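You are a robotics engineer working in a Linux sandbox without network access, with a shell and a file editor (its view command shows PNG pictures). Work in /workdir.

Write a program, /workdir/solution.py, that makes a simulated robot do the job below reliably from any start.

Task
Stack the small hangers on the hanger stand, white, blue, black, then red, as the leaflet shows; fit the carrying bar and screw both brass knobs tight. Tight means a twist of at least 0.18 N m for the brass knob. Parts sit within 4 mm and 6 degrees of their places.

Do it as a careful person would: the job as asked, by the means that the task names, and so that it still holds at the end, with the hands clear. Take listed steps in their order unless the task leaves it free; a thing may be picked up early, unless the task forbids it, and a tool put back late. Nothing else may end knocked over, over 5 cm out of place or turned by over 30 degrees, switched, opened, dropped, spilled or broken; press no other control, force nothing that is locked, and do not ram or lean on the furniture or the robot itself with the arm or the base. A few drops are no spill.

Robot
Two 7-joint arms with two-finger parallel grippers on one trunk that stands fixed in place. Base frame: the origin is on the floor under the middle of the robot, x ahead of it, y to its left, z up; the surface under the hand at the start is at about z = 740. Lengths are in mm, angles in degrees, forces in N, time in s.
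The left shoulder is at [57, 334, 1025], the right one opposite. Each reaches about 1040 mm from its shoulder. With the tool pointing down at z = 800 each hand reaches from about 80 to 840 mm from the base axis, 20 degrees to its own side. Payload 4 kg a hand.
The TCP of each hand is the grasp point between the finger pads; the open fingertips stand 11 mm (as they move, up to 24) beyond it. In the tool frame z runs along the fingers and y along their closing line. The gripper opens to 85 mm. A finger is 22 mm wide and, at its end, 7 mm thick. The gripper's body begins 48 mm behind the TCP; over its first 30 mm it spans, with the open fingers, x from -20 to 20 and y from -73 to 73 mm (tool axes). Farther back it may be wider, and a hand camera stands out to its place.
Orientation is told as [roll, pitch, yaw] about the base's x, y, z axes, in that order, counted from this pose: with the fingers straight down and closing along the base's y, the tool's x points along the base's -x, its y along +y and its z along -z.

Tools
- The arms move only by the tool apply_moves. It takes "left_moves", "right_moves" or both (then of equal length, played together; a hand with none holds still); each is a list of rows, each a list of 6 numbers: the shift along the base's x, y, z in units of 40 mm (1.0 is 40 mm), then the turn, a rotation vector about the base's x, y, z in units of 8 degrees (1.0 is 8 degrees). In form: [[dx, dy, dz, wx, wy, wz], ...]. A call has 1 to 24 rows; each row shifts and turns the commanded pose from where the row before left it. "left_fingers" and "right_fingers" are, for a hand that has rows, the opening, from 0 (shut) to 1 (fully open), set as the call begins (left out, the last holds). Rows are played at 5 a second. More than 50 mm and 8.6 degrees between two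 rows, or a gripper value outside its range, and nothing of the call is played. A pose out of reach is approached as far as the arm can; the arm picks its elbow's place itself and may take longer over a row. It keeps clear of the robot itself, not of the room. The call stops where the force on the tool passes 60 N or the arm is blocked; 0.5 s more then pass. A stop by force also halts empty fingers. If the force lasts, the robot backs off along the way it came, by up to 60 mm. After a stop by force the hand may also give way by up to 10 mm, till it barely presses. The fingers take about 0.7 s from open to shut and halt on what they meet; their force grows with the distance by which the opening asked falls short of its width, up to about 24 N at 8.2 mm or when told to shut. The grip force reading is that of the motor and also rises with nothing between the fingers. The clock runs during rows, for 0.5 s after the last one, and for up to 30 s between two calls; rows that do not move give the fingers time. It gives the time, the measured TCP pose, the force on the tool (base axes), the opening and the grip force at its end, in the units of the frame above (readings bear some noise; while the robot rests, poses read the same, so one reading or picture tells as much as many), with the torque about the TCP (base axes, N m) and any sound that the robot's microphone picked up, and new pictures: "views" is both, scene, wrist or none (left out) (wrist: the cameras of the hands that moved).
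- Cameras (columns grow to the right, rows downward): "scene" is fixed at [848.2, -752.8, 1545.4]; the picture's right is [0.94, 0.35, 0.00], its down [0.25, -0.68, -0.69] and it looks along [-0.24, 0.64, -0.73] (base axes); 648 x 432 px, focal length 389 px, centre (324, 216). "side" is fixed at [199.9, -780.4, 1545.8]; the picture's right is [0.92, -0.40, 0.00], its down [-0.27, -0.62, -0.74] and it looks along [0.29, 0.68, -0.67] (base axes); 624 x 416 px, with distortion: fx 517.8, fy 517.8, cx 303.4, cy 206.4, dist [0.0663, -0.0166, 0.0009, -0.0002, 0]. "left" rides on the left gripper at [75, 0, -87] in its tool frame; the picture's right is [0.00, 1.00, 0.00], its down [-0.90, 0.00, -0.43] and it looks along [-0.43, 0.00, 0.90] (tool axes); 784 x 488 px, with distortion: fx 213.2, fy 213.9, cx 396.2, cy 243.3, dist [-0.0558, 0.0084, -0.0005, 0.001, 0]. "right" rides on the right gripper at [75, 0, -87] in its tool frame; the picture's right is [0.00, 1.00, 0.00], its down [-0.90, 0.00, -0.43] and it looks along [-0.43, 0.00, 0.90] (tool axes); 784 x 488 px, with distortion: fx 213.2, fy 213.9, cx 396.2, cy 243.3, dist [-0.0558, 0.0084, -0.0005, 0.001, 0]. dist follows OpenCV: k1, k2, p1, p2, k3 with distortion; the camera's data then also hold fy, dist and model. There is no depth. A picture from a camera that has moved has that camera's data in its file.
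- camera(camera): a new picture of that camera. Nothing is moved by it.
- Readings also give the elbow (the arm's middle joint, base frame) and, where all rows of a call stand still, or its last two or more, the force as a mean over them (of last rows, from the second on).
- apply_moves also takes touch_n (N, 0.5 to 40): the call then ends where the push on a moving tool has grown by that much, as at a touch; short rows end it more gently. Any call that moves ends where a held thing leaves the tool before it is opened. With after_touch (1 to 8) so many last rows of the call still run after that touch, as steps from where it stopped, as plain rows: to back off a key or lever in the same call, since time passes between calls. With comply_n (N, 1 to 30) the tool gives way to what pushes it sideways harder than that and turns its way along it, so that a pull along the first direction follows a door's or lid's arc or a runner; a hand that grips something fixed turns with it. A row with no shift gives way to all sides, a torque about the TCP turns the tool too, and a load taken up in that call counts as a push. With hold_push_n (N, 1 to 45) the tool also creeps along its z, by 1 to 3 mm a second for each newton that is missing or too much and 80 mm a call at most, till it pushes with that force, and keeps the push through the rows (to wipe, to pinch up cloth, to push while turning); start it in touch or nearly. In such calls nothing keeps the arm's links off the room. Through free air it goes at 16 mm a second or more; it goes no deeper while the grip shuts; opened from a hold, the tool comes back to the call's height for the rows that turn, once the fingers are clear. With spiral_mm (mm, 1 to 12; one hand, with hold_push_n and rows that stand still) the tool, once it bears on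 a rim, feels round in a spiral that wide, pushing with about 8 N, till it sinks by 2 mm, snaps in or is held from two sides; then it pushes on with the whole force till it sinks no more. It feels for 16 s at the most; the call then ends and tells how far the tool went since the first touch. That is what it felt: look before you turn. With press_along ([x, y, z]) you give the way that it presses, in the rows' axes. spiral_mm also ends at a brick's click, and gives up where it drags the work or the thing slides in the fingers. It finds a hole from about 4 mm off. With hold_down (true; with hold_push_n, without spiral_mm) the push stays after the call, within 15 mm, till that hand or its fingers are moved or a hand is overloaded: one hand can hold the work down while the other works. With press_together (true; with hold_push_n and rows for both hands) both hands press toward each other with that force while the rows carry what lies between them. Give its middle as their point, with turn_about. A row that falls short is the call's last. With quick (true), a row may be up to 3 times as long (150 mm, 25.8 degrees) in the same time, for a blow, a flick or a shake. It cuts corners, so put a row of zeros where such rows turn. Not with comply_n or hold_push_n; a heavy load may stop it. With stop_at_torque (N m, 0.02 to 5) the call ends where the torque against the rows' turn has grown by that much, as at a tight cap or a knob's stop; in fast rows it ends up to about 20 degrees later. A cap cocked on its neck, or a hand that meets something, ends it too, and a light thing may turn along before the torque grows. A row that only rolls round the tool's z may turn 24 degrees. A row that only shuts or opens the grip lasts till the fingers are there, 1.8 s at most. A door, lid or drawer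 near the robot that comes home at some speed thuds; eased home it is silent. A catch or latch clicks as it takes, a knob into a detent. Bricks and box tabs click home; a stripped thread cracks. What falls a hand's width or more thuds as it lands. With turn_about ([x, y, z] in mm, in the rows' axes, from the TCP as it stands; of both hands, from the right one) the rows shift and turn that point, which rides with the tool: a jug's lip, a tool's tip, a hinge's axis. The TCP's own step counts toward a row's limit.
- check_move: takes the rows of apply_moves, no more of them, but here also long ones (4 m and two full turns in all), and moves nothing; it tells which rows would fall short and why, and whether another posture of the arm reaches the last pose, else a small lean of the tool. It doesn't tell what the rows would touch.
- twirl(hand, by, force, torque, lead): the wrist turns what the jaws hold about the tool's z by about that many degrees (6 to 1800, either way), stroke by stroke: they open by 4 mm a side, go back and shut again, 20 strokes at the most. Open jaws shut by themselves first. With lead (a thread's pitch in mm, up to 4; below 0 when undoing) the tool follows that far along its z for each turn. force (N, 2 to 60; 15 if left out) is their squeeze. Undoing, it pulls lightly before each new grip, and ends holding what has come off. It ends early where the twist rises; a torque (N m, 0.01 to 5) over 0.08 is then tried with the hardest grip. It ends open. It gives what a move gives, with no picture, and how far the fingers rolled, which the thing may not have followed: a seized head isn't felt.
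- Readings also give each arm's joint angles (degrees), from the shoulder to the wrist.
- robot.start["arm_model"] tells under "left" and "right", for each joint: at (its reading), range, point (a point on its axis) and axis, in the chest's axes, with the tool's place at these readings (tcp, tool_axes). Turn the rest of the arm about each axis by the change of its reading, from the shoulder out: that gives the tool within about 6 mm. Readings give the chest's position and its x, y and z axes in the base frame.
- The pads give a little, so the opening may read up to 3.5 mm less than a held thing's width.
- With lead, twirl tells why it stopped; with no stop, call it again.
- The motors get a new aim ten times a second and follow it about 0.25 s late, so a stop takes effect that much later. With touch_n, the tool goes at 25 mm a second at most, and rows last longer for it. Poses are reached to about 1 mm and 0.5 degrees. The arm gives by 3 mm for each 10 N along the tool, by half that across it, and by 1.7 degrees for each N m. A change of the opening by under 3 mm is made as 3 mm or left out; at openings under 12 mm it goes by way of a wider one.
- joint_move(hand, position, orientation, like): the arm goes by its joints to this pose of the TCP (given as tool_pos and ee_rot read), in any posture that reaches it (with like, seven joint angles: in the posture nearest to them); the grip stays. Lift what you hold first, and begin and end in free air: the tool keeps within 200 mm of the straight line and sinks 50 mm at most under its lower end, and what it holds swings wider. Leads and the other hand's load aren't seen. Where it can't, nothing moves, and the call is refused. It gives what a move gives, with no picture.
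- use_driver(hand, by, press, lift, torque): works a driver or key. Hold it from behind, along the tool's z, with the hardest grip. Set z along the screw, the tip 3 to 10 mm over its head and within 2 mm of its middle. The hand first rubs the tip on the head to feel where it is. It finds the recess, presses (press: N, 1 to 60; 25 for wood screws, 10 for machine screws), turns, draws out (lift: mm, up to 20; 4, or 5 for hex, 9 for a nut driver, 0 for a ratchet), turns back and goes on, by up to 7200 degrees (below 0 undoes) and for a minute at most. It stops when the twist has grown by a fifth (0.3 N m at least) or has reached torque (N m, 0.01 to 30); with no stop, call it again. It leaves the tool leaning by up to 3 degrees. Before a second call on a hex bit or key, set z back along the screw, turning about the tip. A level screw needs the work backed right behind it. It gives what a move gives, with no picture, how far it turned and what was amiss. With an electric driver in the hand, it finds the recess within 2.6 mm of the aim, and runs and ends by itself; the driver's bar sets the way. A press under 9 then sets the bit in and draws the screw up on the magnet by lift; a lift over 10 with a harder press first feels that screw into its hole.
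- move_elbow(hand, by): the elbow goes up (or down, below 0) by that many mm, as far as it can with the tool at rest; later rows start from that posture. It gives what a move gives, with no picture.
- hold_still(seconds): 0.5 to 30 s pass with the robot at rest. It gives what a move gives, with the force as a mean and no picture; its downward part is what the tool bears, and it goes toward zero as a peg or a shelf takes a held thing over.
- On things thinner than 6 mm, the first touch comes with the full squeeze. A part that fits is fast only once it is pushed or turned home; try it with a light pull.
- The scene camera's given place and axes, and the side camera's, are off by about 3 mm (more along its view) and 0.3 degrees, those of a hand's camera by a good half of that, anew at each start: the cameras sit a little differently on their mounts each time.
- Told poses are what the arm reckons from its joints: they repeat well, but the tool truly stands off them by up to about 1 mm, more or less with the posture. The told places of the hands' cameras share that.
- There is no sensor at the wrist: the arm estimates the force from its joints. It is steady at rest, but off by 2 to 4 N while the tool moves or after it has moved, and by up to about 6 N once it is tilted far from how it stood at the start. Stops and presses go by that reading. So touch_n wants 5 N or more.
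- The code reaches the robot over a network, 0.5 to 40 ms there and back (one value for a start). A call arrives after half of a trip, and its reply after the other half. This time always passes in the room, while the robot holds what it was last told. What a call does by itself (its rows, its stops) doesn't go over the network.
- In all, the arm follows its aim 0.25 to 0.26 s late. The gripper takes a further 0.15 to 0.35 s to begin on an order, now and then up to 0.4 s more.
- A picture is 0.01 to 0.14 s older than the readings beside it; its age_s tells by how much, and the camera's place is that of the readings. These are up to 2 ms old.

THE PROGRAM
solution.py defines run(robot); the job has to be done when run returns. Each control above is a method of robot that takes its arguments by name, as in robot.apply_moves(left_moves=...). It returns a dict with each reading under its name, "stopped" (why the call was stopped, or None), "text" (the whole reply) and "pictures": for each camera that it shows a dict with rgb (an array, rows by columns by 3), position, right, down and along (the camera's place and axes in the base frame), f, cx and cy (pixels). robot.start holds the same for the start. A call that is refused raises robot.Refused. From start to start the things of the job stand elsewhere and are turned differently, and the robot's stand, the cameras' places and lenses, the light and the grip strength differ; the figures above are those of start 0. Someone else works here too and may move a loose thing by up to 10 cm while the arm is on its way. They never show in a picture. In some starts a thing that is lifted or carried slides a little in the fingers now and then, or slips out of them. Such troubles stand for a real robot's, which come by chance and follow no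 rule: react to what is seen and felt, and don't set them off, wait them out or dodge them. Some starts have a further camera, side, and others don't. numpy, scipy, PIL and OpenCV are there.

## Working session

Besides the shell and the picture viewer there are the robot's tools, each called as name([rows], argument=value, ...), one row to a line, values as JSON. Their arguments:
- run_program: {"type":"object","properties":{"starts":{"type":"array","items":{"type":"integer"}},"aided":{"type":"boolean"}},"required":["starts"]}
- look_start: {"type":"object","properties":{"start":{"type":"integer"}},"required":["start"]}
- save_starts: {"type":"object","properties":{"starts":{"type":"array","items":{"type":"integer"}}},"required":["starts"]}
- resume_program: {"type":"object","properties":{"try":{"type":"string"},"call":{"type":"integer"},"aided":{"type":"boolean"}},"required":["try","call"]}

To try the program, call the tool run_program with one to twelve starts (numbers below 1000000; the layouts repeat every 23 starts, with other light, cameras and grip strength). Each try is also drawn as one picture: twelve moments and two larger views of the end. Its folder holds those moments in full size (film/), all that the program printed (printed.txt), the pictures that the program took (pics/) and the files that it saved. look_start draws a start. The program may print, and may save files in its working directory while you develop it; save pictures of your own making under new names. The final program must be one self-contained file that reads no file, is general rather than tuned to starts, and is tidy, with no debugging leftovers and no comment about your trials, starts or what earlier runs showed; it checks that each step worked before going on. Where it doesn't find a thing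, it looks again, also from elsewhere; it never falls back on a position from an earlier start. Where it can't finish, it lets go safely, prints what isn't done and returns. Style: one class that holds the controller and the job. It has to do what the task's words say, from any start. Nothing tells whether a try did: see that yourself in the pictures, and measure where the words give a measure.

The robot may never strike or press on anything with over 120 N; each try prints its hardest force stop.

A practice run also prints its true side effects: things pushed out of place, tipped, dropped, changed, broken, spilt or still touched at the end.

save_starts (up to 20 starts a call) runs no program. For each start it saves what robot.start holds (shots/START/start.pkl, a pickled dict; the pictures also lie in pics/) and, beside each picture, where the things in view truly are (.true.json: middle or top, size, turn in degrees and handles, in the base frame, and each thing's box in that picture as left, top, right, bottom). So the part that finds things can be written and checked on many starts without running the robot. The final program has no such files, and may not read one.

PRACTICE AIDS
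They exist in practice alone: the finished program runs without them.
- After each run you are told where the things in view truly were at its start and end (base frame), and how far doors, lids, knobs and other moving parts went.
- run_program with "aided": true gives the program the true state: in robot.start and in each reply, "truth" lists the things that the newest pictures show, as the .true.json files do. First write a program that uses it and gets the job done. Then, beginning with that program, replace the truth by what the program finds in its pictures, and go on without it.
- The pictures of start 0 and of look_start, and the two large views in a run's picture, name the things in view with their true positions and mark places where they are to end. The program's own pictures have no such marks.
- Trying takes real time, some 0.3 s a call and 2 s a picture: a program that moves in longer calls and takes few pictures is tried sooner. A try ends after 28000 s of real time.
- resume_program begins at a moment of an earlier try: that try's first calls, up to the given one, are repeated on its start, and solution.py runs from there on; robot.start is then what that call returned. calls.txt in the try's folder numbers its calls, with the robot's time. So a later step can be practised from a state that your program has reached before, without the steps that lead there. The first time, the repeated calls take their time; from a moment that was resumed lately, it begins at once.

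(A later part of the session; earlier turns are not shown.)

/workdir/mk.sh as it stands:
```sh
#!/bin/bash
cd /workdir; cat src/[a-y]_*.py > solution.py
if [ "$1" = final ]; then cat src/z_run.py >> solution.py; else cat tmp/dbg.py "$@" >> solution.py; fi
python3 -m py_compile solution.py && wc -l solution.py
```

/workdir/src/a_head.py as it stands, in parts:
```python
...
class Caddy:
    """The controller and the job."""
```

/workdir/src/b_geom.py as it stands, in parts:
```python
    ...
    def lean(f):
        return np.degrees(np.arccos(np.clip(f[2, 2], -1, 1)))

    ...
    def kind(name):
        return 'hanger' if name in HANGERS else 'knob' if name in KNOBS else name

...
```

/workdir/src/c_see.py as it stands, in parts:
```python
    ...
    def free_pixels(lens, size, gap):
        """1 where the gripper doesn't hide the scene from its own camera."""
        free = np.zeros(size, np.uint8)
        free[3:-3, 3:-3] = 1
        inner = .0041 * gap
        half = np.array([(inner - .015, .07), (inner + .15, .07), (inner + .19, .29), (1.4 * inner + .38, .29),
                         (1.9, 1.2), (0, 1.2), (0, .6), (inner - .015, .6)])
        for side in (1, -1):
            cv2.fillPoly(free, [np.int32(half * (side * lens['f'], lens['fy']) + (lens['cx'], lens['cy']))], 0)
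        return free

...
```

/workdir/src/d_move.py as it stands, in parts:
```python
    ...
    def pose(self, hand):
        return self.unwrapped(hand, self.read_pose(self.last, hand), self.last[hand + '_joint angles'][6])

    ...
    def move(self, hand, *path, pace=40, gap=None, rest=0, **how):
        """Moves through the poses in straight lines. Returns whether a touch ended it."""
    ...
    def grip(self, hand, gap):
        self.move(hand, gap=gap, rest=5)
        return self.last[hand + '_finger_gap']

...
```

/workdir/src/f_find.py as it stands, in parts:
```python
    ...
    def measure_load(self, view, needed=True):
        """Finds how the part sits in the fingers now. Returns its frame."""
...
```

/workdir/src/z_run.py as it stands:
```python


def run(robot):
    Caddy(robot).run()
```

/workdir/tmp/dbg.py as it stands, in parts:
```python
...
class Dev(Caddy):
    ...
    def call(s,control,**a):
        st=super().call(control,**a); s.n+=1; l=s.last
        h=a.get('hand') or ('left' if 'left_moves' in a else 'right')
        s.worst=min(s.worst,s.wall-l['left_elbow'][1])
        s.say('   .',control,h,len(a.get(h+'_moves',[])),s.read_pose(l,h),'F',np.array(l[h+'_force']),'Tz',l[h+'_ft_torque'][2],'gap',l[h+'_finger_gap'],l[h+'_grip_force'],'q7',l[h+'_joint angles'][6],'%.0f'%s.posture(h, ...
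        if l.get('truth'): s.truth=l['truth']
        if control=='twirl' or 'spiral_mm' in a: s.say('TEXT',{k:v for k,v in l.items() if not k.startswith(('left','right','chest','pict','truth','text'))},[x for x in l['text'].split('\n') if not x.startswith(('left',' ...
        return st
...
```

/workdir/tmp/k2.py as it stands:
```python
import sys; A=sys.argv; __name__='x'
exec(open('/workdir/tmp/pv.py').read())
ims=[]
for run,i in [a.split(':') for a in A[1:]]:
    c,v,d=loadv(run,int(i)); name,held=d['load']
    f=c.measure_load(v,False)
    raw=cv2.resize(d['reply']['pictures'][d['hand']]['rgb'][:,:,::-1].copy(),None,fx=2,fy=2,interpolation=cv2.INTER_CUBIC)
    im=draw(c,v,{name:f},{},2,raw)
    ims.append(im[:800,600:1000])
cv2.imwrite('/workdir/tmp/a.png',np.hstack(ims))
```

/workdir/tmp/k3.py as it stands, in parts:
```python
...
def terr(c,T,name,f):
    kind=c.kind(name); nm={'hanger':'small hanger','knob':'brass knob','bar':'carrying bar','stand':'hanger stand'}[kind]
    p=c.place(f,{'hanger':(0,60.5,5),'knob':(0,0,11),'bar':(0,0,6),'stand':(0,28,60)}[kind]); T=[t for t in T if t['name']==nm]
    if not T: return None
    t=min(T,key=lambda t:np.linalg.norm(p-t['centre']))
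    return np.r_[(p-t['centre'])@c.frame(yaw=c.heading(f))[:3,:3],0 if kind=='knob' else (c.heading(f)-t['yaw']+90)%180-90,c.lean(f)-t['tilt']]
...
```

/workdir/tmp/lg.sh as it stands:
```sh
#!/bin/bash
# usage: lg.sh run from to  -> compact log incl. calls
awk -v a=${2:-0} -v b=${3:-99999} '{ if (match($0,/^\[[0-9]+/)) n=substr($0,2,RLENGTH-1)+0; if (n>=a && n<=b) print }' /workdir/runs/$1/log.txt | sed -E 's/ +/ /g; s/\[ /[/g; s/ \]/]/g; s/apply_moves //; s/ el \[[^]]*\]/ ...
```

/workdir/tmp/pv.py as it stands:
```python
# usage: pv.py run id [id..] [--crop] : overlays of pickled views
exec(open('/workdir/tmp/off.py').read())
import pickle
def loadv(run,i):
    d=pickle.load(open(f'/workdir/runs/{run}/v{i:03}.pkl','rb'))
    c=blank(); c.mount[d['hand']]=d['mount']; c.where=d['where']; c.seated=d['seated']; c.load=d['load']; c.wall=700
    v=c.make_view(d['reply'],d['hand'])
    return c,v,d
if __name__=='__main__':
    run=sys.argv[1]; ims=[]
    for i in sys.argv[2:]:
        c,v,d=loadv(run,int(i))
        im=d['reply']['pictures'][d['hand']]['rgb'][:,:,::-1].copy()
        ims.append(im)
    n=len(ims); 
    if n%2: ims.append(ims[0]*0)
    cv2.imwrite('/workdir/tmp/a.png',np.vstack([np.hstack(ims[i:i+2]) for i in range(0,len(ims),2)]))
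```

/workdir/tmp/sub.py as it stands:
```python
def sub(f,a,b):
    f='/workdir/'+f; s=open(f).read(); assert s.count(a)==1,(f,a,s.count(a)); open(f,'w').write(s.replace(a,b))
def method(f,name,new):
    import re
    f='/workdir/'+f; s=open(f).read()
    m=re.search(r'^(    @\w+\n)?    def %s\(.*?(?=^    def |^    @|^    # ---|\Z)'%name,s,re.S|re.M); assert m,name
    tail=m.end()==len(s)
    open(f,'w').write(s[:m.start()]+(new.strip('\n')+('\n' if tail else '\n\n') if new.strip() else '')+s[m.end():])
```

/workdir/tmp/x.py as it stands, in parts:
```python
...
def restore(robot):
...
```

```bash
cd /workdir; cp tmp/x0.py tmp/x.py; cat >> tmp/x.py <<'E'
def run(robot):
    d=restore(robot); h='left'; d.load=None
    def yaw():
        r=robot.camera(camera='left'); T=[t for t in r['truth'] if t['name']=='brass knob']
        t=min(T,key=lambda t:np.linalg.norm(d.pose(h)[:3]-t['centre']))
        return int(t['yaw'])
    def regrip():
        x,y=d.pose(h)[:2]; tw=d.last['left_joint angles'][6]; d.grip(h,40)
        d.move(h,np.array([x,y,877,0,0,d.pose(h)[5]+(tw-60)]),rest=1); d.grip(h,0)
        d.call('apply_moves',left_moves=[[0,0,0,0,0,-1/16]]*2)
    def test(thr,step=1):
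        a=d.pose(h)[5]; t0=d.last['left_ft_torque'][2]
        st=d.call('apply_moves',left_moves=[[0,0,0,0,0,-step/8]]*24,stop_at_torque=thr)
        return f"{thr}:{'STOP' if st else 'ran'} {a-d.pose(h)[5]:.0f}deg knob {yaw()} Tz {t0:.2f}>{d.last['left_ft_torque'][2]:.2f};"
    d.call('twirl',hand=h,by=600,force=20,torque=.3,lead=1.25); print(yaw())
    regrip(); out=[]
    for thr in (.04,.06,.08,.1,.12,.08,.06,.1,.08,.1):
        if yaw()<72: break
        out.append(test(thr))
    print('free',*out); regrip()
    d.move(h,d.pose(h)-(0,0,0,0,0,yaw()-52),rest=1); print(yaw())
    for thr in (.08,.1,.12,.14,.16,.18,.2,.22,.24,.26,.3):
        regrip(); print(test(thr))
    for thr in (.16,.2,.24,.28,.32):
        regrip(); print('fast',test(thr,4))
E
./mk.sh tmp/x.py
```

```text
1268 solution.py
```

resume_program(try="021_start7", call=354, aided=true)

```text
start 7: the program ran to its end; ended at 953 s after 137 calls; force stops 0; side effects: caddy knob0 is still touched; picture: runs/023_start7/film.png
truly, at the start (base frame, mm): hanger stand middle [682.0, 34.0, 800.0], turned -89.0 degrees; small hanger middle [473.0, -390.0, 745.0], turned -159.0 degrees; small hanger middle [798.0, 355.0, 745.0], turned -90.0 degrees; small hanger middle [456.0, 400.0, 745.0], turned 9.0 degrees; small hanger middle [791.0, -276.0, 745.0], turned -95.0 degrees; carrying bar middle [865.0, 27.0, 746.0], turned -89.0 degrees; brass knob middle [527.0, 159.0, 751.0], turned 78.0 degrees; brass knob middle [817.0, 6.0, 751.0], turned -106.0 degrees
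truly, at the end (base frame, mm): hanger stand middle [682.0, 34.0, 800.0], turned -89.0 degrees; small hanger middle [713.0, 33.0, 765.0], turned -90.0 degrees; small hanger middle [712.0, 33.0, 775.0], turned -90.0 degrees; small hanger middle [713.0, 33.0, 785.0], turned -90.0 degrees; small hanger middle [713.0, 33.0, 795.0], turned -90.0 degrees; carrying bar middle [655.0, 34.0, 841.0], turned 91.0 degrees; brass knob middle [652.0, 156.0, 859.0], turned 24.0 degrees; brass knob middle [461.0, -1.0, 751.0], turned -46.0 degrees; leaflet middle [1008.0, 137.0, 873.0], turned -89.0 degrees
167
free 0.04:STOP 4deg knob 162 Tz 0.02>0.00; 0.06:STOP 2deg knob 160 Tz 0.00>0.09; 0.08:STOP 11deg knob 149 Tz 0.09>0.11; 0.1:ran 24deg knob 125 Tz 0.11>0.05; 0.12:STOP 20deg knob 106 Tz 0.05>-0.01; 0.08:STOP 4deg knob 102 Tz -0.01>-0.05; 0.06:STOP 1deg knob 101 Tz -0.05>0.05; 0.1:ran 24deg knob 77 Tz 0.05>0.13; 0.08:STOP 19deg knob 58 Tz 0.13>0.06;
52
0.08:STOP 8deg knob 43 Tz 0.07>0.08;
0.1:STOP 4deg knob 37 Tz 0.19>0.07;
0.12:STOP 3deg knob 34 Tz 0.20>-0.02;
0.14:STOP 5deg knob 32 Tz 0.22>0.02;
0.16:ran 24deg knob 31 Tz 0.31>0.25;
0.18:ran 24deg knob 30 Tz 0.35>0.15;
0.2:ran 24deg knob 30 Tz 0.40>0.17;
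0.22:ran 24deg knob 29 Tz 0.31>0.19;
0.24:ran 24deg knob 28 Tz 0.22>0.13;
0.26:ran 24deg knob 27 Tz 0.17>0.11;
0.3:ran 24deg knob 27 Tz 0.21>0.15;
fast 0.16:ran 96deg knob 26 Tz 0.23>0.27;
fast 0.2:ran 96deg knob 26 Tz 0.26>0.26;
fast 0.24:ran 96deg knob 25 Tz 0.31>0.08;
fast 0.28:ran 96deg knob 25 Tz 0.36>0.23;
fast 0.32:ran 96deg knob 24 Tz 0.30>0.27;
```

```bash
cd /workdir; cat > tmp/ms.sh <<'E'
#!/bin/bash
W=200 /workdir/tmp/lg.sh $1 $2 $3 | grep -E "measure_load|lower ->|MISS|TROUBLE|PICK|fit aim|fit confirm" | sed -E 's/fit measure_load/L/; s/fit aim/A/; s/np\.//g; s/lower -> (-?[0-9]+\.[0-9]).*/lower \1/' | cut -c1-150
E
chmod +x tmp/ms.sh; tmp/ms.sh 021_start0 70 95; echo; tmp/ms.sh 021_start0 130 192 | grep -v " A "
```

```text
[70 t134] L black [26] [568.2 209.5 939. -0.2 0.2 -167.4] d [-0.1 -0. -0.1 0.1 0. -0.1] n465 sh0.92 err [0.4 0.5 0.7] -0.4 tilt 0
[72 t139] L black [27] [551.2 120.9 872.2 0.2 0.1 -167.9] d [0. 0. -0. 0.1 -0.1 0.] n401 sh0.79 err [0.9 -0.3 1.5] 0.1 tilt 0
[72 t139] A stand [27] [550.8 121.4 740. 0. 0. -167.9] d [0.4 -0.1 -0. 0. 0. -0.2] n77 sh0.88 err [0.6 0. -0.] 0.1 tilt 0
[72 t139] A stand [26, 27] [551.1 121.3 739.5 0.1 0. -167.6] d [0.1 0. -0.5 0.1 0. -0.] n285 sh0.80 err [1.1 -0. -0.4] 0.4 tilt 0
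[75 t147] lower 0.1
[76 t148] L black [28] [551.5 121.5 815.5 -0.1 -0.3 -167.8] d [0.2 0. -0.1 0.1 -0.2 0.1] n332 sh0.65 err [1.3 0.4 1.4] 0.2 tilt 1
[77 t152] lower 1.4
[78 t153] L black [29] [552.7 120.2 772.6 2.9 0.2 -168.1] d [-0.1 0.9 -8.3 2.7 -0. -0.4] n273 sh0.54 err [1.1 -0.6 -4.3] -0.1 tilt 0
[81 t163] L black [30] [567.2 210. 946.8 -2.8 -0. -167.3] d [-0.1 -0.5 8.5 -2.6 0. 0.1] n461 sh0.91 err [0.5 -0.2 0.8] -0.3 tilt 3
[83 t168] L black [31] [551.5 121.2 873.1 0.1 -0. -167.6] d [0. -0. 0. 0.1 -0.1 0.1] n402 sh0.79 err [1.5 0.1 1.2] -0.6 tilt 0
[83 t168] A stand [31] [550.9 121.6 740. 0. 0. -167.9] d [0.3 -0.1 -0. 0. 0. -0.3] n81 sh0.89 err [0.7 0.2 -0.] 0.1 tilt 0
[83 t168] A stand [30, 31] [551.3 121.4 739.2 0.1 0. -167.6] d [-0.1 0.1 -0.8 0.1 0. -0.] n295 sh0.80 err [1.2 0.1 -0.7] 0.4 tilt 0
[83 t168] MISS [-1.3 0.5 0.9 0.2 0.2 -0.1] [False_, False_] next [0.5 0. 0. 0. 0. 0.]
[86 t175] lower 0.3
[87 t176] L black [32] [550.6 122.2 815.6 -0. -0.1 -167.8] d [-0. 0.1 0.1 -0.1 -0.1 -0.] n335 sh0.66 err [1.5 0.1 0.6] 0.2 tilt 0
[88 t180] lower 1.6
[89 t181] L black [33] [550.9 120.4 773.7 3.1 0.6 -167.8] d [-0.3 0.6 -7.4 3.1 0.6 -0.1] n355 sh0.70 err [1.5 -0.4 -3.1] -0.8 tilt 0
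[92 t191] L black [34] [567.5 210. 944.7 -2.8 -0.5 -167.8] d [0.2 -0.4 7.3 -2.7 -0.2 0.1] n462 sh0.91 err [0.4 0.7 0.7] -0.8 tilt 3
[94 t195] L black [35] [551.3 122. 872.9 -0.1 -0. -167.5] d [0.1 0. 0. -0. -0.1 0.1] n403 sh0.80 err [1.4 -0.1 0.8] -0.5 tilt 0
[94 t195] A stand [35] [550.6 121.7 740.1 0. 0. -167.8] d [0.4 -0.3 0.1 0. 0. -0.2] n82 sh0.88 err [0.5 0.4 0.1] 0.2 tilt 0
[94 t195] A stand [34, 35] [550.8 121.5 739.2 0. 0. -167.7] d [0.2 -0. -0.8 0. 0. -0.] n303 sh0.81 err [0.8 0.2 -0.8] 0.3 tilt 0
[94 t195] MISS [1. 0.3 1.1 0. -0. -0.] [True_, False_] next [0.5 -0.5 0. 0. 0. 0.3]

[131 t269] lower 0.7
[134 t274] L bar [47] [790.2 -24.2 785.4 0.2 -0.5 -90.6] d [1. -0.2 1.2 0.1 -0.4 -0.1] n137 sh0.90 err [0.1 -0.2 1.4] 0.4 tilt 0
[136 t280] L bar [48] [443.1 52.9 938.4 0.1 0.4 -167.8] d [0.2 -0.1 -0.2 -0. 0.1 -0.1] n101 sh0.68 err [0.1 -0.1 0.4] 0.2 tilt 1
[138 t284] L bar [49] [551.1 122. 872.1 -0.1 -0.4 -167.9] d [0.1 -0.1 0.4 -0.1 -0.2 -0.1] n81 sh0.54 err [-0.8 0. 1.1] 0.1 tilt 0
[141 t288] lower 9.6
[142 t289] L bar [50] [551.2 122.2 862.5 0.3 -0.4 -168.2] d [0.3 0.2 0. 0.4 -0.4 -0.3] n73 sh0.51 err [-0.7 0.3 1.5] -0.2 tilt 0
[145 t294] L bar [51] [444.8 52. 937. 0.2 0. -167.4] d [-0.1 0.1 -0.3 -0. 0.1 -0.] n102 sh0.68 err [-0.2 0. 1.] -0.4 tilt 0
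[147 t297] L bar [52] [551.4 121.9 872.9 -0. -0.1 -167.6] d [-0.1 -0. 0.1 0. -0.1 -0.] n81 sh0.56 err [-0.6 -0.1 0.9] 0.4 tilt 0
[147 t297] MISS [0.4 -0.5 26.7 -0.1 0.1 0.2] [False_, False_] next [-1. 0.5 0. 0. 0. 0.]
[150 t302] lower 10.7
[151 t303] L bar [53] [552.9 121.5 862.9 0.2 -0.3 -167.8] d [0.2 0.1 0.1 0.2 -0.4 -0.2] n75 sh0.53 err [-0.1 0.5 1.9] 0.2 tilt 0
[154 t307] L bar [54] [444.7 51.3 937.8 0.2 0.4 -167.7] d [0.1 0.1 -0.2 -0. 0.1 0.] n98 sh0.67 err [-0.4 0.3 0.8] 0.3 tilt 1
[156 t311] L bar [55] [550.4 122.6 873.1 -0.3 -0.6 -167.9] d [-0.1 -0.1 0.4 -0. -0.3 -0.1] n81 sh0.57 err [-0.6 -0.4 1.1] 0.1 tilt 0
[156 t311] MISS [-1.2 1. 27.8 -0. 0. -0.] [False_, False_] next [1.5 0.5 0. 0. 0. 0.]
[159 t317] lower -0.7
[160 t318] L bar [56] [549.9 121.7 851.8 0.1 -0.2 -168.] d [-0. 0. 0.2 0. -0.1 -0.1] n67 sh0.48 err [-1.1 0.7 1.8] 0.0 tilt 0
[161 t321] lower 3.1
[162 t322] L bar [57] [550.4 121.2 837.5 0.3 -0.6 -168.] d [0.2 0.3 -0.2 0.4 -0.5 -0.3] n54 sh0.40 err [-0.5 0.3 1.5] -0.0 tilt 0
[165 t328] L bar [58] [444. 50.4 938.5 0.1 -0.3 -167.7] d [0.2 -0. 0.1 -0. -0.1 0.1] n88 sh0.65 err [-0.9 0.4 2.5] 0.3 tilt 0
[167 t332] L bar [59] [551.4 122.2 872.9 0.4 0. -167.5] d [0.1 -0. 0.1 0.1 0. -0.] n78 sh0.57 err [-0.6 0.3 1.9] -0.5 tilt 1
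[167 t332] MISS [0.6 0.6 2.6 -0.1 -0.1 0.] [False_, False_] next [-1.5 -1. 0. 0. 0. 0.]
[170 t336] lower 11.9
[171 t337] L bar [60] [553. 123. 863.8 0.5 -0.8 -168.2] d [-0. 0.4 -0.2 0.7 -0.9 -0.5] n72 sh0.54 err [-1. 0.1 1.8] -0.2 tilt 0
[174 t341] L bar [61] [444.7 50.8 937.3 0.2 -0.3 -168.1] d [0.2 -0. 0.3 -0. -0.1 -0.] n88 sh0.66 err [-1.2 0.8 2.3] -0.1 tilt 1
[176 t345] L bar [62] [550.6 123.4 873.4 -0.1 0. -167.2] d [0.1 0. -0.1 0. 0. -0.] n75 sh0.56 err [-1.4 0.4 2.4] -0.2 tilt 1
[176 t345] MISS [-1.6 -0.8 29. -0.1 0.1 0.1] [False_, False_] next [2. -0.5 0. 0. 0. 0.]
[179 t350] lower -0.0
[180 t350] L bar [63] [549.2 122.5 852.3 0.2 0.2 -167.8] d [0.3 0.1 -0.1 0.2 -0.3 -0.2] n68 sh0.51 err [-1.9 0.5 3.3] 0.2 tilt 1
[181 t354] lower 4.0
[182 t355] L bar [64] [548.8 122.2 838.3 0.5 -0.7 -167.8] d [0.1 0.2 -0.3 0.3 -0.8 -0.2] n52 sh0.40 err [-1.1 0.3 2.3] 0.2 tilt 1
[185 t360] L bar [65] [445. 51.2 897.7 -0.1 -0.7 -167.6] d [-0.1 0.1 -0. 0.1 -0.3 -0.1] n75 sh0.58 err [-1. 0.2 2.7] -0.6 tilt 0
[187 t364] L bar [66] [550.5 122.3 873.3 0. 0.2 -167.3] d [-0.1 0. -0.2 -0. 0. 0.] n73 sh0.57 err [-1.6 0.3 2.3] -0.3 tilt 1
[187 t364] MISS [2. -0.5 3.6 0.1 0.1 0.] [False_, False_] next [0. -2. 0. 0. 0. 0.]
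[190 t369] lower 12.2
[191 t369] L bar [67] [549.8 124.6 865.8 0.2 -1.6 -167.3] d [0.2 -0.6 1.7 0.2 -1.4 -0.1] n90 sh0.70 err [-1. 0.7 4.8] -0.3 tilt 1
[192 t371] TROUBLE the bar does not go over the posts ['install', 'mount_flat']
```

```bash
cd /workdir; tmp/ms.sh 021_start7 165 223 | grep -v " A " | cut -c1-125; echo; tmp/ms.sh 021_start5 40 73 | grep -v " A "| cut -c1-125;  tmp/ms.sh 021_start5 180 186 | cut -c1-125; tmp/ms.sh 021_start8 48 58 | cut -c1-125
```

```text
[165 t336] L bar [50] [730.2 233.3 785.5 -0.5 -0.9 130.6] d [0. -0.1 1.8 -0.6 -0.9 0.4] n139 sh0.97 err [-0.8 1.2 1.5] 0.6 ti
[167 t340] L bar [51] [563.3 153.6 937. 0.1 1.7 91.5] d [0.1 0.1 -1. 0.1 1.9 -0.] n148 sh0.99 err [0.3 1.8 3.] 0.5 tilt 177
[169 t343] L bar [52] [655.8 34.1 874.6 -0.4 -0.5 91.2] d [0. 0.2 1.1 -0.1 -0.7 0.1] n115 sh0.76 err [-0.2 1.1 3.6] 0.2 tilt 
[172 t348] lower 1.0
[173 t349] L bar [53] [654.7 34.4 855.4 0.5 -1.3 91.3] d [0.2 0.1 2.2 0.3 -1.1 0.] n108 sh0.73 err [-0.2 1.2 6.4] 0.3 tilt 17
[174 t353] lower 5.7
[175 t353] L bar [54] [655.3 34.3 841.7 0.3 -2.8 91.4] d [0.3 -0.2 1.4 0.1 -2.5 0.] n86 sh0.61 err [0.4 1. 5.7] 0.4 tilt 180
[178 t359] L bar [55] [562.9 152.3 935.4 -0.1 1.2 91.7] d [-0. -0. -1.8 -0.1 1.4 -0.] n142 sh0.99 err [-0.1 1.4 4.4] 0.7 tilt
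[180 t362] L bar [56] [655.8 34.6 873.8 0. -0.5 91.2] d [-0. 0.1 0.8 -0.2 -0.5 0.] n111 sh0.79 err [-0.2 1.5 5.8] 0.2 tilt 17
[180 t362] MISS [-0.1 0.3 5.3 0.1 -0.3 -0.] [False_, False_] next [1.5 0. 0. 0. 0. 0.]
[183 t367] lower 0.1
[184 t368] L bar [57] [655.9 35.9 852.5 1. -0.4 91.3] d [0.1 -0.4 0.1 1.1 -0.2 -0.3] n101 sh0.73 err [1. 1.8 5.5] 0.3 tilt 17
[185 t372] lower 5.6
[186 t372] L bar [58] [654.6 36.9 841.3 -0.4 -2.1 91.2] d [0.4 0. 1.1 -0.5 -1.9 -0.] n91 sh0.67 err [-0.4 1.6 5.3] 0.2 tilt 1
[189 t378] L bar [59] [563.2 151.9 936.6 -0.2 0.8 91.6] d [-0.4 0.1 -0.9 -0.3 0.5 0.2] n135 sh0.99 err [0.1 2. 4.6] 0.6 tilt 
[191 t382] L bar [60] [654.8 34.5 874.3 0.5 -0.3 91.6] d [0.1 -0. 0.6 0.5 -0.3 -0.1] n108 sh0.79 err [-0.2 1.5 5.3] 0.6 tilt 
[191 t382] MISS [1.7 0.8 5.2 0.1 -0.3 -0.1] [False_, False_] next [-1.5 -0.5 0. 0. 0. 0.]
[194 t386] lower 13.9
[195 t386] L bar [61] [656. 33. 867. -0.1 -2.3 91.5] d [0.1 -0.1 1.2 0.2 -2.7 -0.1] n102 sh0.77 err [0. 1.7 5.] 0.5 tilt 180
[198 t391] L bar [62] [563. 151.8 935.7 -0.6 2.6 91.6] d [-0.1 0.1 -2. -0.3 2.4 0.] n133 sh0.99 err [-0.1 2.1 6.7] 0.6 tilt 1
[200 t394] L bar [63] [655.2 35.1 876.3 -0.9 -1. 91.7] d [0.4 0.4 2.3 -0.9 -0.9 0.3] n107 sh0.79 err [0.1 2. 9.3] 0.7 tilt 17
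[200 t394] MISS [-1.4 -0.5 30.8 -0.3 0.4 0.] [False_, True_] next [-1.5 0.5 0. 0. 0. 0.3]
[203 t398] lower 13.3
[204 t399] L bar [64] [655.2 34.9 866.2 0.1 -1.8 91.7] d [0.3 -0. 0.8 0.1 -1.6 -0.1] n103 sh0.78 err [-0.8 1.7 8.2] 0.7 tilt 
[207 t404] L bar [65] [563.4 152.8 935.4 0.4 0.7 91.4] d [-0.4 -0.2 -1.9 0.4 0.8 -0.] n132 sh0.99 err [-0.6 1.8 6.4] 0.4 tilt
[209 t407] L bar [66] [655.1 34.9 872.9 0.1 0.3 91.3] d [0. -0.1 0. 0. -0.1 0.] n106 sh0.79 err [0.1 2. 6.9] 0.3 tilt 177
[209 t407] MISS [-0.2 0.4 30.4 0. -0.2 0.3] [False_, False_] next [-2. 0. 0. 0. 0. 0.3]
[212 t412] lower 14.1
[213 t412] L bar [67] [656.2 33.8 866.3 0.5 -1.8 91.8] d [0.4 -0.2 0.3 0.7 -1.7 -0.2] n100 sh0.78 err [0.3 1.6 5.3] -0.2 tilt
[216 t417] L bar [68] [562.4 152.1 937. -0.6 0.2 92.2] d [-0.1 0.1 -0.9 -0.4 0.4 0.1] n129 sh1.00 err [0.4 2.1 5.] 0.2 tilt 1
[218 t420] L bar [69] [655.2 34.5 876.1 -1.2 -1.6 91.5] d [0.4 0.6 3.5 -1.1 -1.5 0.4] n102 sh0.78 err [-0.9 2.3 8.1] 0.5 tilt
[218 t420] MISS [-0.8 -0.6 31.1 -0.1 0. 0.4] [False_, False_] next [-2. 0.5 0. 0. 0. 0.3]
[221 t424] lower 16.1
[222 t425] L bar [70] [654.8 31.4 869.4 0.1 -3. 92.5] d [0.4 -0. 1.4 0. -3.3 0.] n90 sh0.74 err [-0.2 2.1 7.4] 0.5 tilt 179
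[223 t427] TROUBLE the bar does not go over the posts ['install', 'mount_flat']

[40 t84] lower -0.4
[43 t88] L blue [17] [819.9 378.4 787.4 -2.1 0.5 107.3] d [1.9 0.6 2.7 -2.1 0.3 -0.] n172 sh0.97 err [-0. 0.4 0.1] 0.3 tilt 0
[46 t101] L blue [18] [555.8 -56.8 898.2 -0.7 -0.1 -91.5] d [-0. -0.2 0. -0.9 -0. -0.] n174 sh0.98 err [0.3 -0.3 -0.6] -0.5 t
[48 t104] L blue [19] [595.4 -39.8 873.4 -1.7 -0.2 -92.2] d [0.1 -0.1 0.2 -1.6 -0.2 0.] n176 sh0.99 err [-0. -0.1 -2.4] -0.2 
[51 t109] lower -1.2
[52 t110] L blue [20] [596.4 -40.1 814.5 -2.1 0.1 -91.8] d [0.1 -0.2 0.3 -2. 0.2 -0.1] n161 sh0.91 err [-0. -0.1 -3.7] 0.2 ti
[53 t114] lower 3.4
[54 t114] L blue [21] [594.3 -37.9 774.2 -4.2 0.8 -92.1] d [-2.2 -1. 1.8 -3.9 0.1 0.2] n140 sh0.75 err [-1. 1.8 -5.2] -0.1 ti
[58 t124] L blue [22] [579.3 -115.1 936.6 2.9 0.2 -92.] d [2.3 1. -0.6 3. 0.2 -0.] n171 sh0.95 err [0.4 -0.2 -3.4] -0.0 tilt 
[60 t127] L blue [23] [595.5 -39.2 873.2 1.3 0.1 -92.1] d [0.1 0.1 0.2 1.1 0.2 -0.] n169 sh0.94 err [-0.1 -0.4 -1.4] -0.1 til
[60 t127] MISS [0.5 -1.2 2.4 -0.3 0.7 -0.3] [True_, False_] next [0.5 -1.5 0. 0. 0. 0.]
[63 t134] lower 0.7
[64 t135] L blue [24] [594.9 -40.2 815.9 -1.1 -0.1 -91.9] d [0. -0. 0.5 -1.3 -0.3 0.] n156 sh0.87 err [-0.5 -0.2 -2.3] 0.1 ti
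[65 t139] lower 2.8
[66 t140] L blue [25] [594.8 -37.6 773.5 -3.5 0.5 -91.7] d [-2.7 -0.9 0.8 -2.8 0.2 0.4] n138 sh0.74 err [-0.5 2.6 -3.2] 0.3 t
[70 t150] L blue [26] [580. -115.8 936.1 2.3 1.1 -91.7] d [2.6 1. -1. 2.2 0.9 -0.1] n172 sh0.95 err [0.2 -0.7 -2.5] 0.3 tilt 
[72 t153] L blue [27] [596.2 -39.2 873.2 1. -0.1 -92.] d [-0. 0.1 0.4 1.1 -0.2 -0.] n161 sh0.90 err [-0.4 -0.4 -0.8] -0.0 til
[72 t153] MISS [0.4 -1.1 2.5 -0.7 0.3 -0.1] [True_, False_] next [0.5 0. 0. 0. 0. -0.6]
[181 t386] lower 0.3
[182 t387] L black [59] [594.3 -39.8 814.9 -0.2 -0.7 -91.6] d [-0.5 0. -0.1 0. -0.7 -0.2] n213 sh0.59 err [-0.2 0.6 0.7] -0.6
[183 t390] lower 1.3
[184 t391] L black [60] [594.9 -39.9 772.4 -0.9 0.4 -91.3] d [0.2 -0.3 -8.5 -0.9 0.1 0.2] n140 sh0.39 err [-0.6 0.7 1.5] -0.3
[49 t97] L blue [19] [582.9 84.7 873.5 -0.4 0.2 4.8] d [0.1 -0.1 0.2 -0.1 0.2 0.1] n372 sh0.97 err [0.8 0. 0.1] -0.2 tilt 1
[49 t97] A stand [19] [582.3 83.8 739.5 0. -0. 4.3] d [0.3 -1.1 -0.5 0. -0. -0.1] n75 sh0.60 err [0.2 0.7 -0.5] 0.3 tilt 0
[49 t97] A stand [18, 19] [582.1 84.6 738.1 -0. 0. 4.4] d [0.2 -0.3 -1.9 -0. 0. -0.] n210 sh0.60 err [-0. 1.5 -1.9] 0.4 tilt 
[52 t101] lower 18.5
[53 t102] L blue [20] [582.5 84.3 833.2 -0.1 -0.4 4.1] d [-0.2 0.1 -0.1 -0.1 -0.3 -0.3] n376 sh0.98 err [1.1 -0.4 0.1] 0.1 ti
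[56 t107] L blue [21] [575.1 174.8 938.4 0. 0.2 4.6] d [0. -0. -0.1 0. 0. 0.2] n374 sh0.97 err [1.2 0.1 0.4] -0.4 tilt 1
[58 t110] L blue [22] [582.7 84.4 872.7 -0.1 0. 4.1] d [0. -0. 0.1 -0.1 0.1 0.] n372 sh0.97 err [1.3 -0.3 0.6] 0.1 tilt 1
[58 t110] A stand [22] [582.8 83.5 739.5 0. -0. 4.4] d [0.1 -0.9 -0.5 0. -0. 0.] n86 sh0.59 err [0.7 0.4 -0.5] 0.4 tilt 0
[58 t110] A stand [21, 22] [583. 84.1 738.2 0.1 0. 4.2] d [0.3 -0.3 -1.8 0.1 0. -0.2] n235 sh0.66 err [0.9 1. -1.7] 0.2 tilt 
[58 t110] MISS [0.7 -0.3 63.6 0. -0.1 -0.2] [False_, False_] next [-1. 0. 0. 0. 0. 0.]
```

```bash
cd /workdir; grep -E "PICK|TROUBLE" runs/021_start7/log.txt | sed -n 5,9p | cut -c1-120; tmp/ms.sh 021_start7 128 137 | cut -c1-150; python3 tmp/k2.py 021_start7:50 021_start7:51 021_start7:63 021_start7:69
```

```text
[94 t189] PICK red right [  4.1 -13.   27.1   0.   10.    0. ]
[128 t262] PICK bar left [-29.1  -2.   29.2   5.  -10.   -0. ]
[137 t279] TROUBLE the left arm stopped: stopped in row 10 (left hand): the held thing left the tool; the commanded pose
[157 t320] PICK bar left [-20.9   0.   27.1   0.   10.    0. ]
[223 t427] TROUBLE the bar does not go over the posts ['install', 'mount_flat']
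[128 t262] PICK bar left [-29.1 -2. 29.2 5. -10. -0.]
[133 t270] lower -0.0
[136 t275] L bar [44] [771.7 140.6 783.4 2. 5.2 -96.5] d [6.4 0.7 -1.8 2.1 5.4 1.6] n166 sh0.91 err [-0.6 0.1 1.4] 0.5 tilt 7
[137 t279] TROUBLE the left arm stopped: stopped in row 10 (left hand): the held thing left the tool; the commanded pose is now the measured one ['ins
```

View /workdir/tmp/a.png

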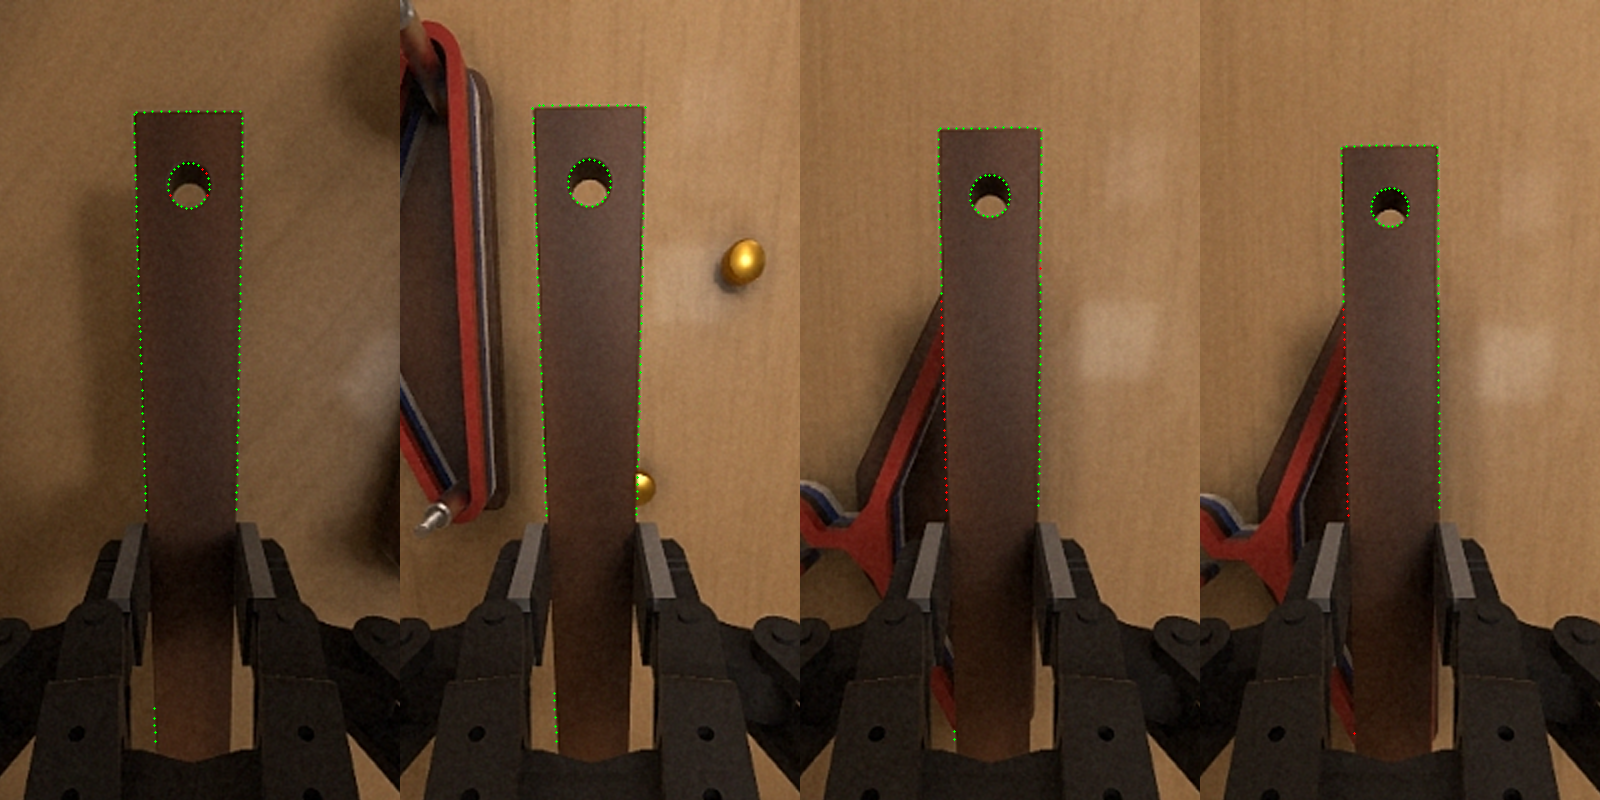

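```bash
cd /workdir; cat > tmp/k7.py <<'E'
import sys; B=sys.argv; sys.argv=sys.argv[:1]
exec(open('/workdir/tmp/k3.py').read())
RUNS='015_start9 017_start1 017_start2 017_start3 021_start0 021_start7 021_start5 021_start8'.split()
def seqs(want,runs=RUNS,most=9):
    S=[]
    for run in runs:
        cur=None
        for line in open(f'/workdir/runs/{run}/log.txt'):
            if 'PICK' in line: cur=[]; S.append((run,cur))
            m=re.search(r'fit measure_load (.*) \[(\d+)\]',line)
            if m and Caddy.kind(m[1])==want and len(cur)<most: cur.append(int(m[2]))
    return [s for s in S if s[1]]
def go(want,label,S,verbose=False):
    E=[]
    for run,ids in S:
        load=None; out=[]
        for i in ids:
            c,v,d=loadv(run,i)
            if load: c.load=load
            f0=v['tool']@c.load[1]
            if want=='hanger' and 755<f0[2,3]<795 and load: continue
            f=c.measure_load(v,False); load=c.load; e=terr(c,d['reply']['truth'],load[0],f)
            if e is None: continue
            if abs(e[4])>90: e[4]=c.lean(f)-(180-(c.lean(f)-e[4]))
            E.append(e); out.append(f"{i}:{e[0]:.1f},{e[1]:.1f},{e[2]:.1f},{e[4]:.1f}")
        if verbose: print(run,*out)
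    E=np.array(E); print(label,len(E),'rms',np.sqrt((E**2).mean(0)),'mean',E.mean(0),'max',np.abs(E).max(0),flush=True)
if len(B)>1: exec(B[1])
E
python3 tmp/k7.py "
S=seqs('bar'); go('bar','base',S)
IN_HAND['bar']=(1.2,.3,.7,.6,1,.3); go('bar','tight',S)" &
python3 - <<'E'
exec(open('/workdir/tmp/sub.py').read())
import time; time.sleep(3)
sub('src/c_see.py',"(1.9, 1.2), (0, 1.2), (0, .6), (inner - .015, .6)])","(1.9, 1.2), (0, 1.2), (0, .6), (1.25 * inner - .015, .6), (inner - .015, .25)])")
E
python3 tmp/k7.py "
S=seqs('bar'); go('bar','mask',S)
IN_HAND['bar']=(1.2,.3,.7,.6,1,.3); go('bar','mask tight',S)
CONTRAST['wood']=(0,0,0);  go('bar','mask tight generic',S,1)"; wait
```

```text
base 72 rms [0.89 0.56 2.45 0.36 0.93] mean [ 0.57 -0.11  0.98 -0.03 -0.02] max [1.97 1.92 6.39 0.73 2.8 ]
mask 72 rms [0.89 0.56 1.85 0.34 0.78] mean [ 0.55 -0.08  0.49 -0.01 -0.04] max [1.81 1.91 5.57 0.71 2.03]
tight 72 rms [3.66 0.55 1.11 0.41 0.84] mean [-0.78 -0.13  0.24 -0.06 -0.08] max [11.47  1.73  3.04  1.13  3.01]
mask tight 72 rms [3.65 0.55 1.03 0.4  0.83] mean [-0.73 -0.1   0.19 -0.05 -0.06] max [11.45  1.68  3.03  1.16  3.02]
015_start9 38:-0.3,0.0,-1.2,0.6 39:0.1,-0.4,-0.9,-0.8 40:-0.1,0.1,-0.3,0.2 41:-0.1,0.6,-0.8,-0.8 42:0.6,0.2,-0.7,0.5
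017_start1 43:0.1,0.3,0.0,0.4 44:1.3,0.7,1.9,-2.9 45:1.6,0.3,1.9,-0.5 46:1.7,0.3,2.4,-0.4 47:1.6,0.6,1.3,0.5 48:1.7,0.2,1.6,0.3 49:2.1,0.5,1.6,1.4 50:1.9,-0.0,1.8,1.4 51:1.7,0.0,0.8,0.9
017_start2 38:0.0,0.1,-0.0,0.4 39:-0.2,-0.1,-0.7,-0.1 40:-0.1,-0.1,-0.3,-0.2 41:0.3,-0.8,0.1,-0.0 42:0.1,-0.7,0.1,-0.1
017_start3 43:-8.6,-0.7,0.2,0.3 44:-9.2,-0.4,0.2,-0.1 45:-8.4,-0.7,0.2,0.3 46:-9.4,-1.4,1.7,-2.2 47:-9.2,-0.9,2.5,-0.6 48:-10.0,-1.6,1.0,2.1 49:-10.2,-1.1,0.8,2.8 50:-10.3,-1.1,0.0,1.2 51:-11.5,-0.8,0.4,0.8
017_start3 63:1.1,0.0,-0.6,0.1 64:1.2,0.4,-0.5,0.6 65:1.3,0.4,-0.9,-0.9 66:1.3,0.7,-0.8,-0.8 67:0.7,0.4,-0.6,-0.3
021_start0 47:-0.6,0.2,0.2,0.3 48:-0.9,0.2,-0.6,-0.5 49:-0.0,0.0,-0.3,0.1 50:-0.2,-0.2,-0.3,0.3 51:-0.6,0.1,-0.5,0.4 52:-0.1,0.1,-0.6,0.3 53:-0.7,-0.3,0.1,0.2 54:-0.5,-0.2,-0.7,-0.2 55:0.0,0.5,-0.8,0.4
021_start0 75:0.5,-1.2,-0.2,0.7 76:0.4,-0.6,-0.3,-0.8 77:0.6,-0.2,-0.0,0.0 78:-0.4,-0.4,-0.1,0.3 79:0.5,-0.6,-0.6,-0.6
021_start7 44:0.7,-1.2,3.5,-4.2
021_start7 50:1.4,-0.2,-0.2,0.2 51:1.4,-0.4,2.0,-1.2 52:0.8,0.2,1.5,-0.8 53:1.0,0.4,2.3,-1.4 54:1.7,-0.3,0.2,0.4 55:1.3,0.0,0.8,-0.1 56:1.3,0.3,1.6,-0.7 57:1.5,-0.7,1.2,-0.5 58:1.9,0.5,-0.0,0.8
021_start7 78:-0.5,-0.1,-0.8,0.2 79:1.2,0.0,-1.2,0.2 80:0.1,0.2,-1.4,-0.6 81:0.1,0.4,-0.3,-0.2 82:0.0,0.5,-1.3,0.5
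021_start5 78:-0.1,1.1,-0.5,0.4 79:-0.4,0.7,0.5,-0.9 80:0.1,-0.1,0.0,-1.1 81:0.3,0.3,0.2,-0.8 82:0.7,0.8,-0.8,0.2
021_start8 46:1.9,0.2,0.3,0.3 47:0.3,-0.7,0.3,-0.1 48:0.8,-1.3,0.5,0.4 49:0.6,-1.2,-0.1,-0.1 50:0.4,-1.6,-0.2,-0.1
mask tight generic 72 rms [3.55 0.63 1.05 0.46 0.97] mean [-0.71 -0.13  0.22 -0.07 -0.06] max [11.48  1.62  3.45  1.65  4.17]
```

```bash
cd /workdir; python3 tmp/k7.py "
S=seqs('bar')
for p in ((6,.5,.7,.6,1,.7),(6,.5,1,1,1.5,.7),(6,.5,1.3,1,1,.7)): IN_HAND['bar']=p; go('bar',p,S)
c,v,d=loadv('017_start3',42); f=c.find('bar',[v],130); print(terr(c,d['reply']['truth'],'bar',f))" &
python3 tmp/k7.py "
S=seqs('hanger',['017_start1','021_start5','021_start7'],4)
for p in ((6, .5, 3, 3, 6, .7),(6,.5,1,1,1.5,.7),(6,.5,1,.6,1.5,.7)): IN_HAND['hanger']=p; go('hanger',p,S)"; wait
```

```text
(6, 0.5, 3, 3, 6, 0.7) 52 rms [0.88 0.69 1.09 0.31 0.76] mean [-0.51 -0.57  0.6  -0.01 -0.19] max [1.91 1.26 3.86 0.72 2.85]
(6, 0.5, 0.7, 0.6, 1, 0.7) 72 rms [3.75 0.57 0.98 0.4  1.  ] mean [-0.69 -0.1   0.14 -0.05  0.1 ] max [12.31  1.72  3.57  1.13  3.32]
(6, 0.5, 1, 1, 1.5, 0.7) 52 rms [0.89 0.7  0.94 0.32 0.87] mean [-0.53 -0.6   0.67 -0.02 -0.23] max [2.04 1.26 1.78 0.72 3.66]
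(6, 0.5, 1, 1, 1.5, 0.7) 72 rms [3.53 0.55 0.98 0.38 0.83] mean [-0.68 -0.09  0.17 -0.04 -0.01] max [11.23  1.75  3.06  1.02  3.29]
(6, 0.5, 1, 0.6, 1.5, 0.7) 52 rms [0.9  0.7  0.9  0.32 0.67] mean [-0.54 -0.61  0.69 -0.02 -0.21] max [2.01 1.26 1.72 0.72 2.38]
(6, 0.5, 1.3, 1, 1, 0.7) 72 rms [3.48 0.57 1.07 0.4  0.92] mean [-0.58 -0.11  0.19 -0.05 -0.04] max [12.14  1.78  5.11  1.13  3.82]
[-6.92  0.35  0.    0.31  0.  ]
```

```bash
cd /workdir; python3 tmp/k7.py "
ims=[]
c,v,d=loadv('017_start3',42); f=c.find('bar',[v],130)
for dx in (0,3,7,10):
    g,n,sh=c.fit('bar',f@c.frame(dx),[v],ON_TABLE); print(dx,terr(c,d['reply']['truth'],'bar',g),n,sh)
up=lambda d:cv2.resize(d['reply']['pictures'][d['hand']]['rgb'][:,:,::-1].copy(),None,fx=2,fy=2,interpolation=cv2.INTER_CUBIC)
ims.append(draw(c,v,{'bar':f},{},2,up(d))[:800,560:1060])
IN_HAND['bar']=(6,.5,1,1,1.5,.7)
c,v,d=loadv('017_start3',43); name,held=c.load; pads=np.linalg.inv(held)@c.frame(z=TIP-4); pr=v['tool']@held
for dx in (-6,0,6,12,18):
    g,n,sh=c.align([v],lambda f,v:c.visible_edges('bar',f,v,{}),pr@c.frame(dx),pr,IN_HAND['bar'],pads); print(dx,terr(c,d['reply']['truth'],'bar',g),n,sh)
    if dx in (0,6): ims.append(draw(c,v,{'bar':g},{},2,up(d))[:800,560:1060])
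cv2.imwrite('tmp/a.png',np.hstack(ims))"
```

```text
0 [-5.18  0.41  0.76  0.28  0.02] 119.63025745966526 0.650164442715572
3 [-3.62  0.47  0.39  0.26  0.02] 116.34979509448476 0.6255365327660471
7 [0.26 0.24 1.16 0.4  0.  ] 125.43270038812788 0.6432446173750148
10 [0.32 0.28 1.09 0.38 0.01] 124.05885697853768 0.6361992665566034
-6 [-9.98 -0.49 -0.57  0.29  0.69] 147.04706232275947 0.8599243410687688
0 [-6.92 -0.77  0.41  0.15  0.53] 153.49381040872504 0.8924058744693316
6 [-5.13 -0.75  0.37  0.18  0.56] 156.23609475889432 0.8679783042160796
12 [ 1.13 -0.86  1.2   0.16  0.73] 161.04898467743746 0.8566435355182843
18 [ 7.63 -0.62  4.74  0.19  2.15] 100.84234034485502 0.49676029726529564
```

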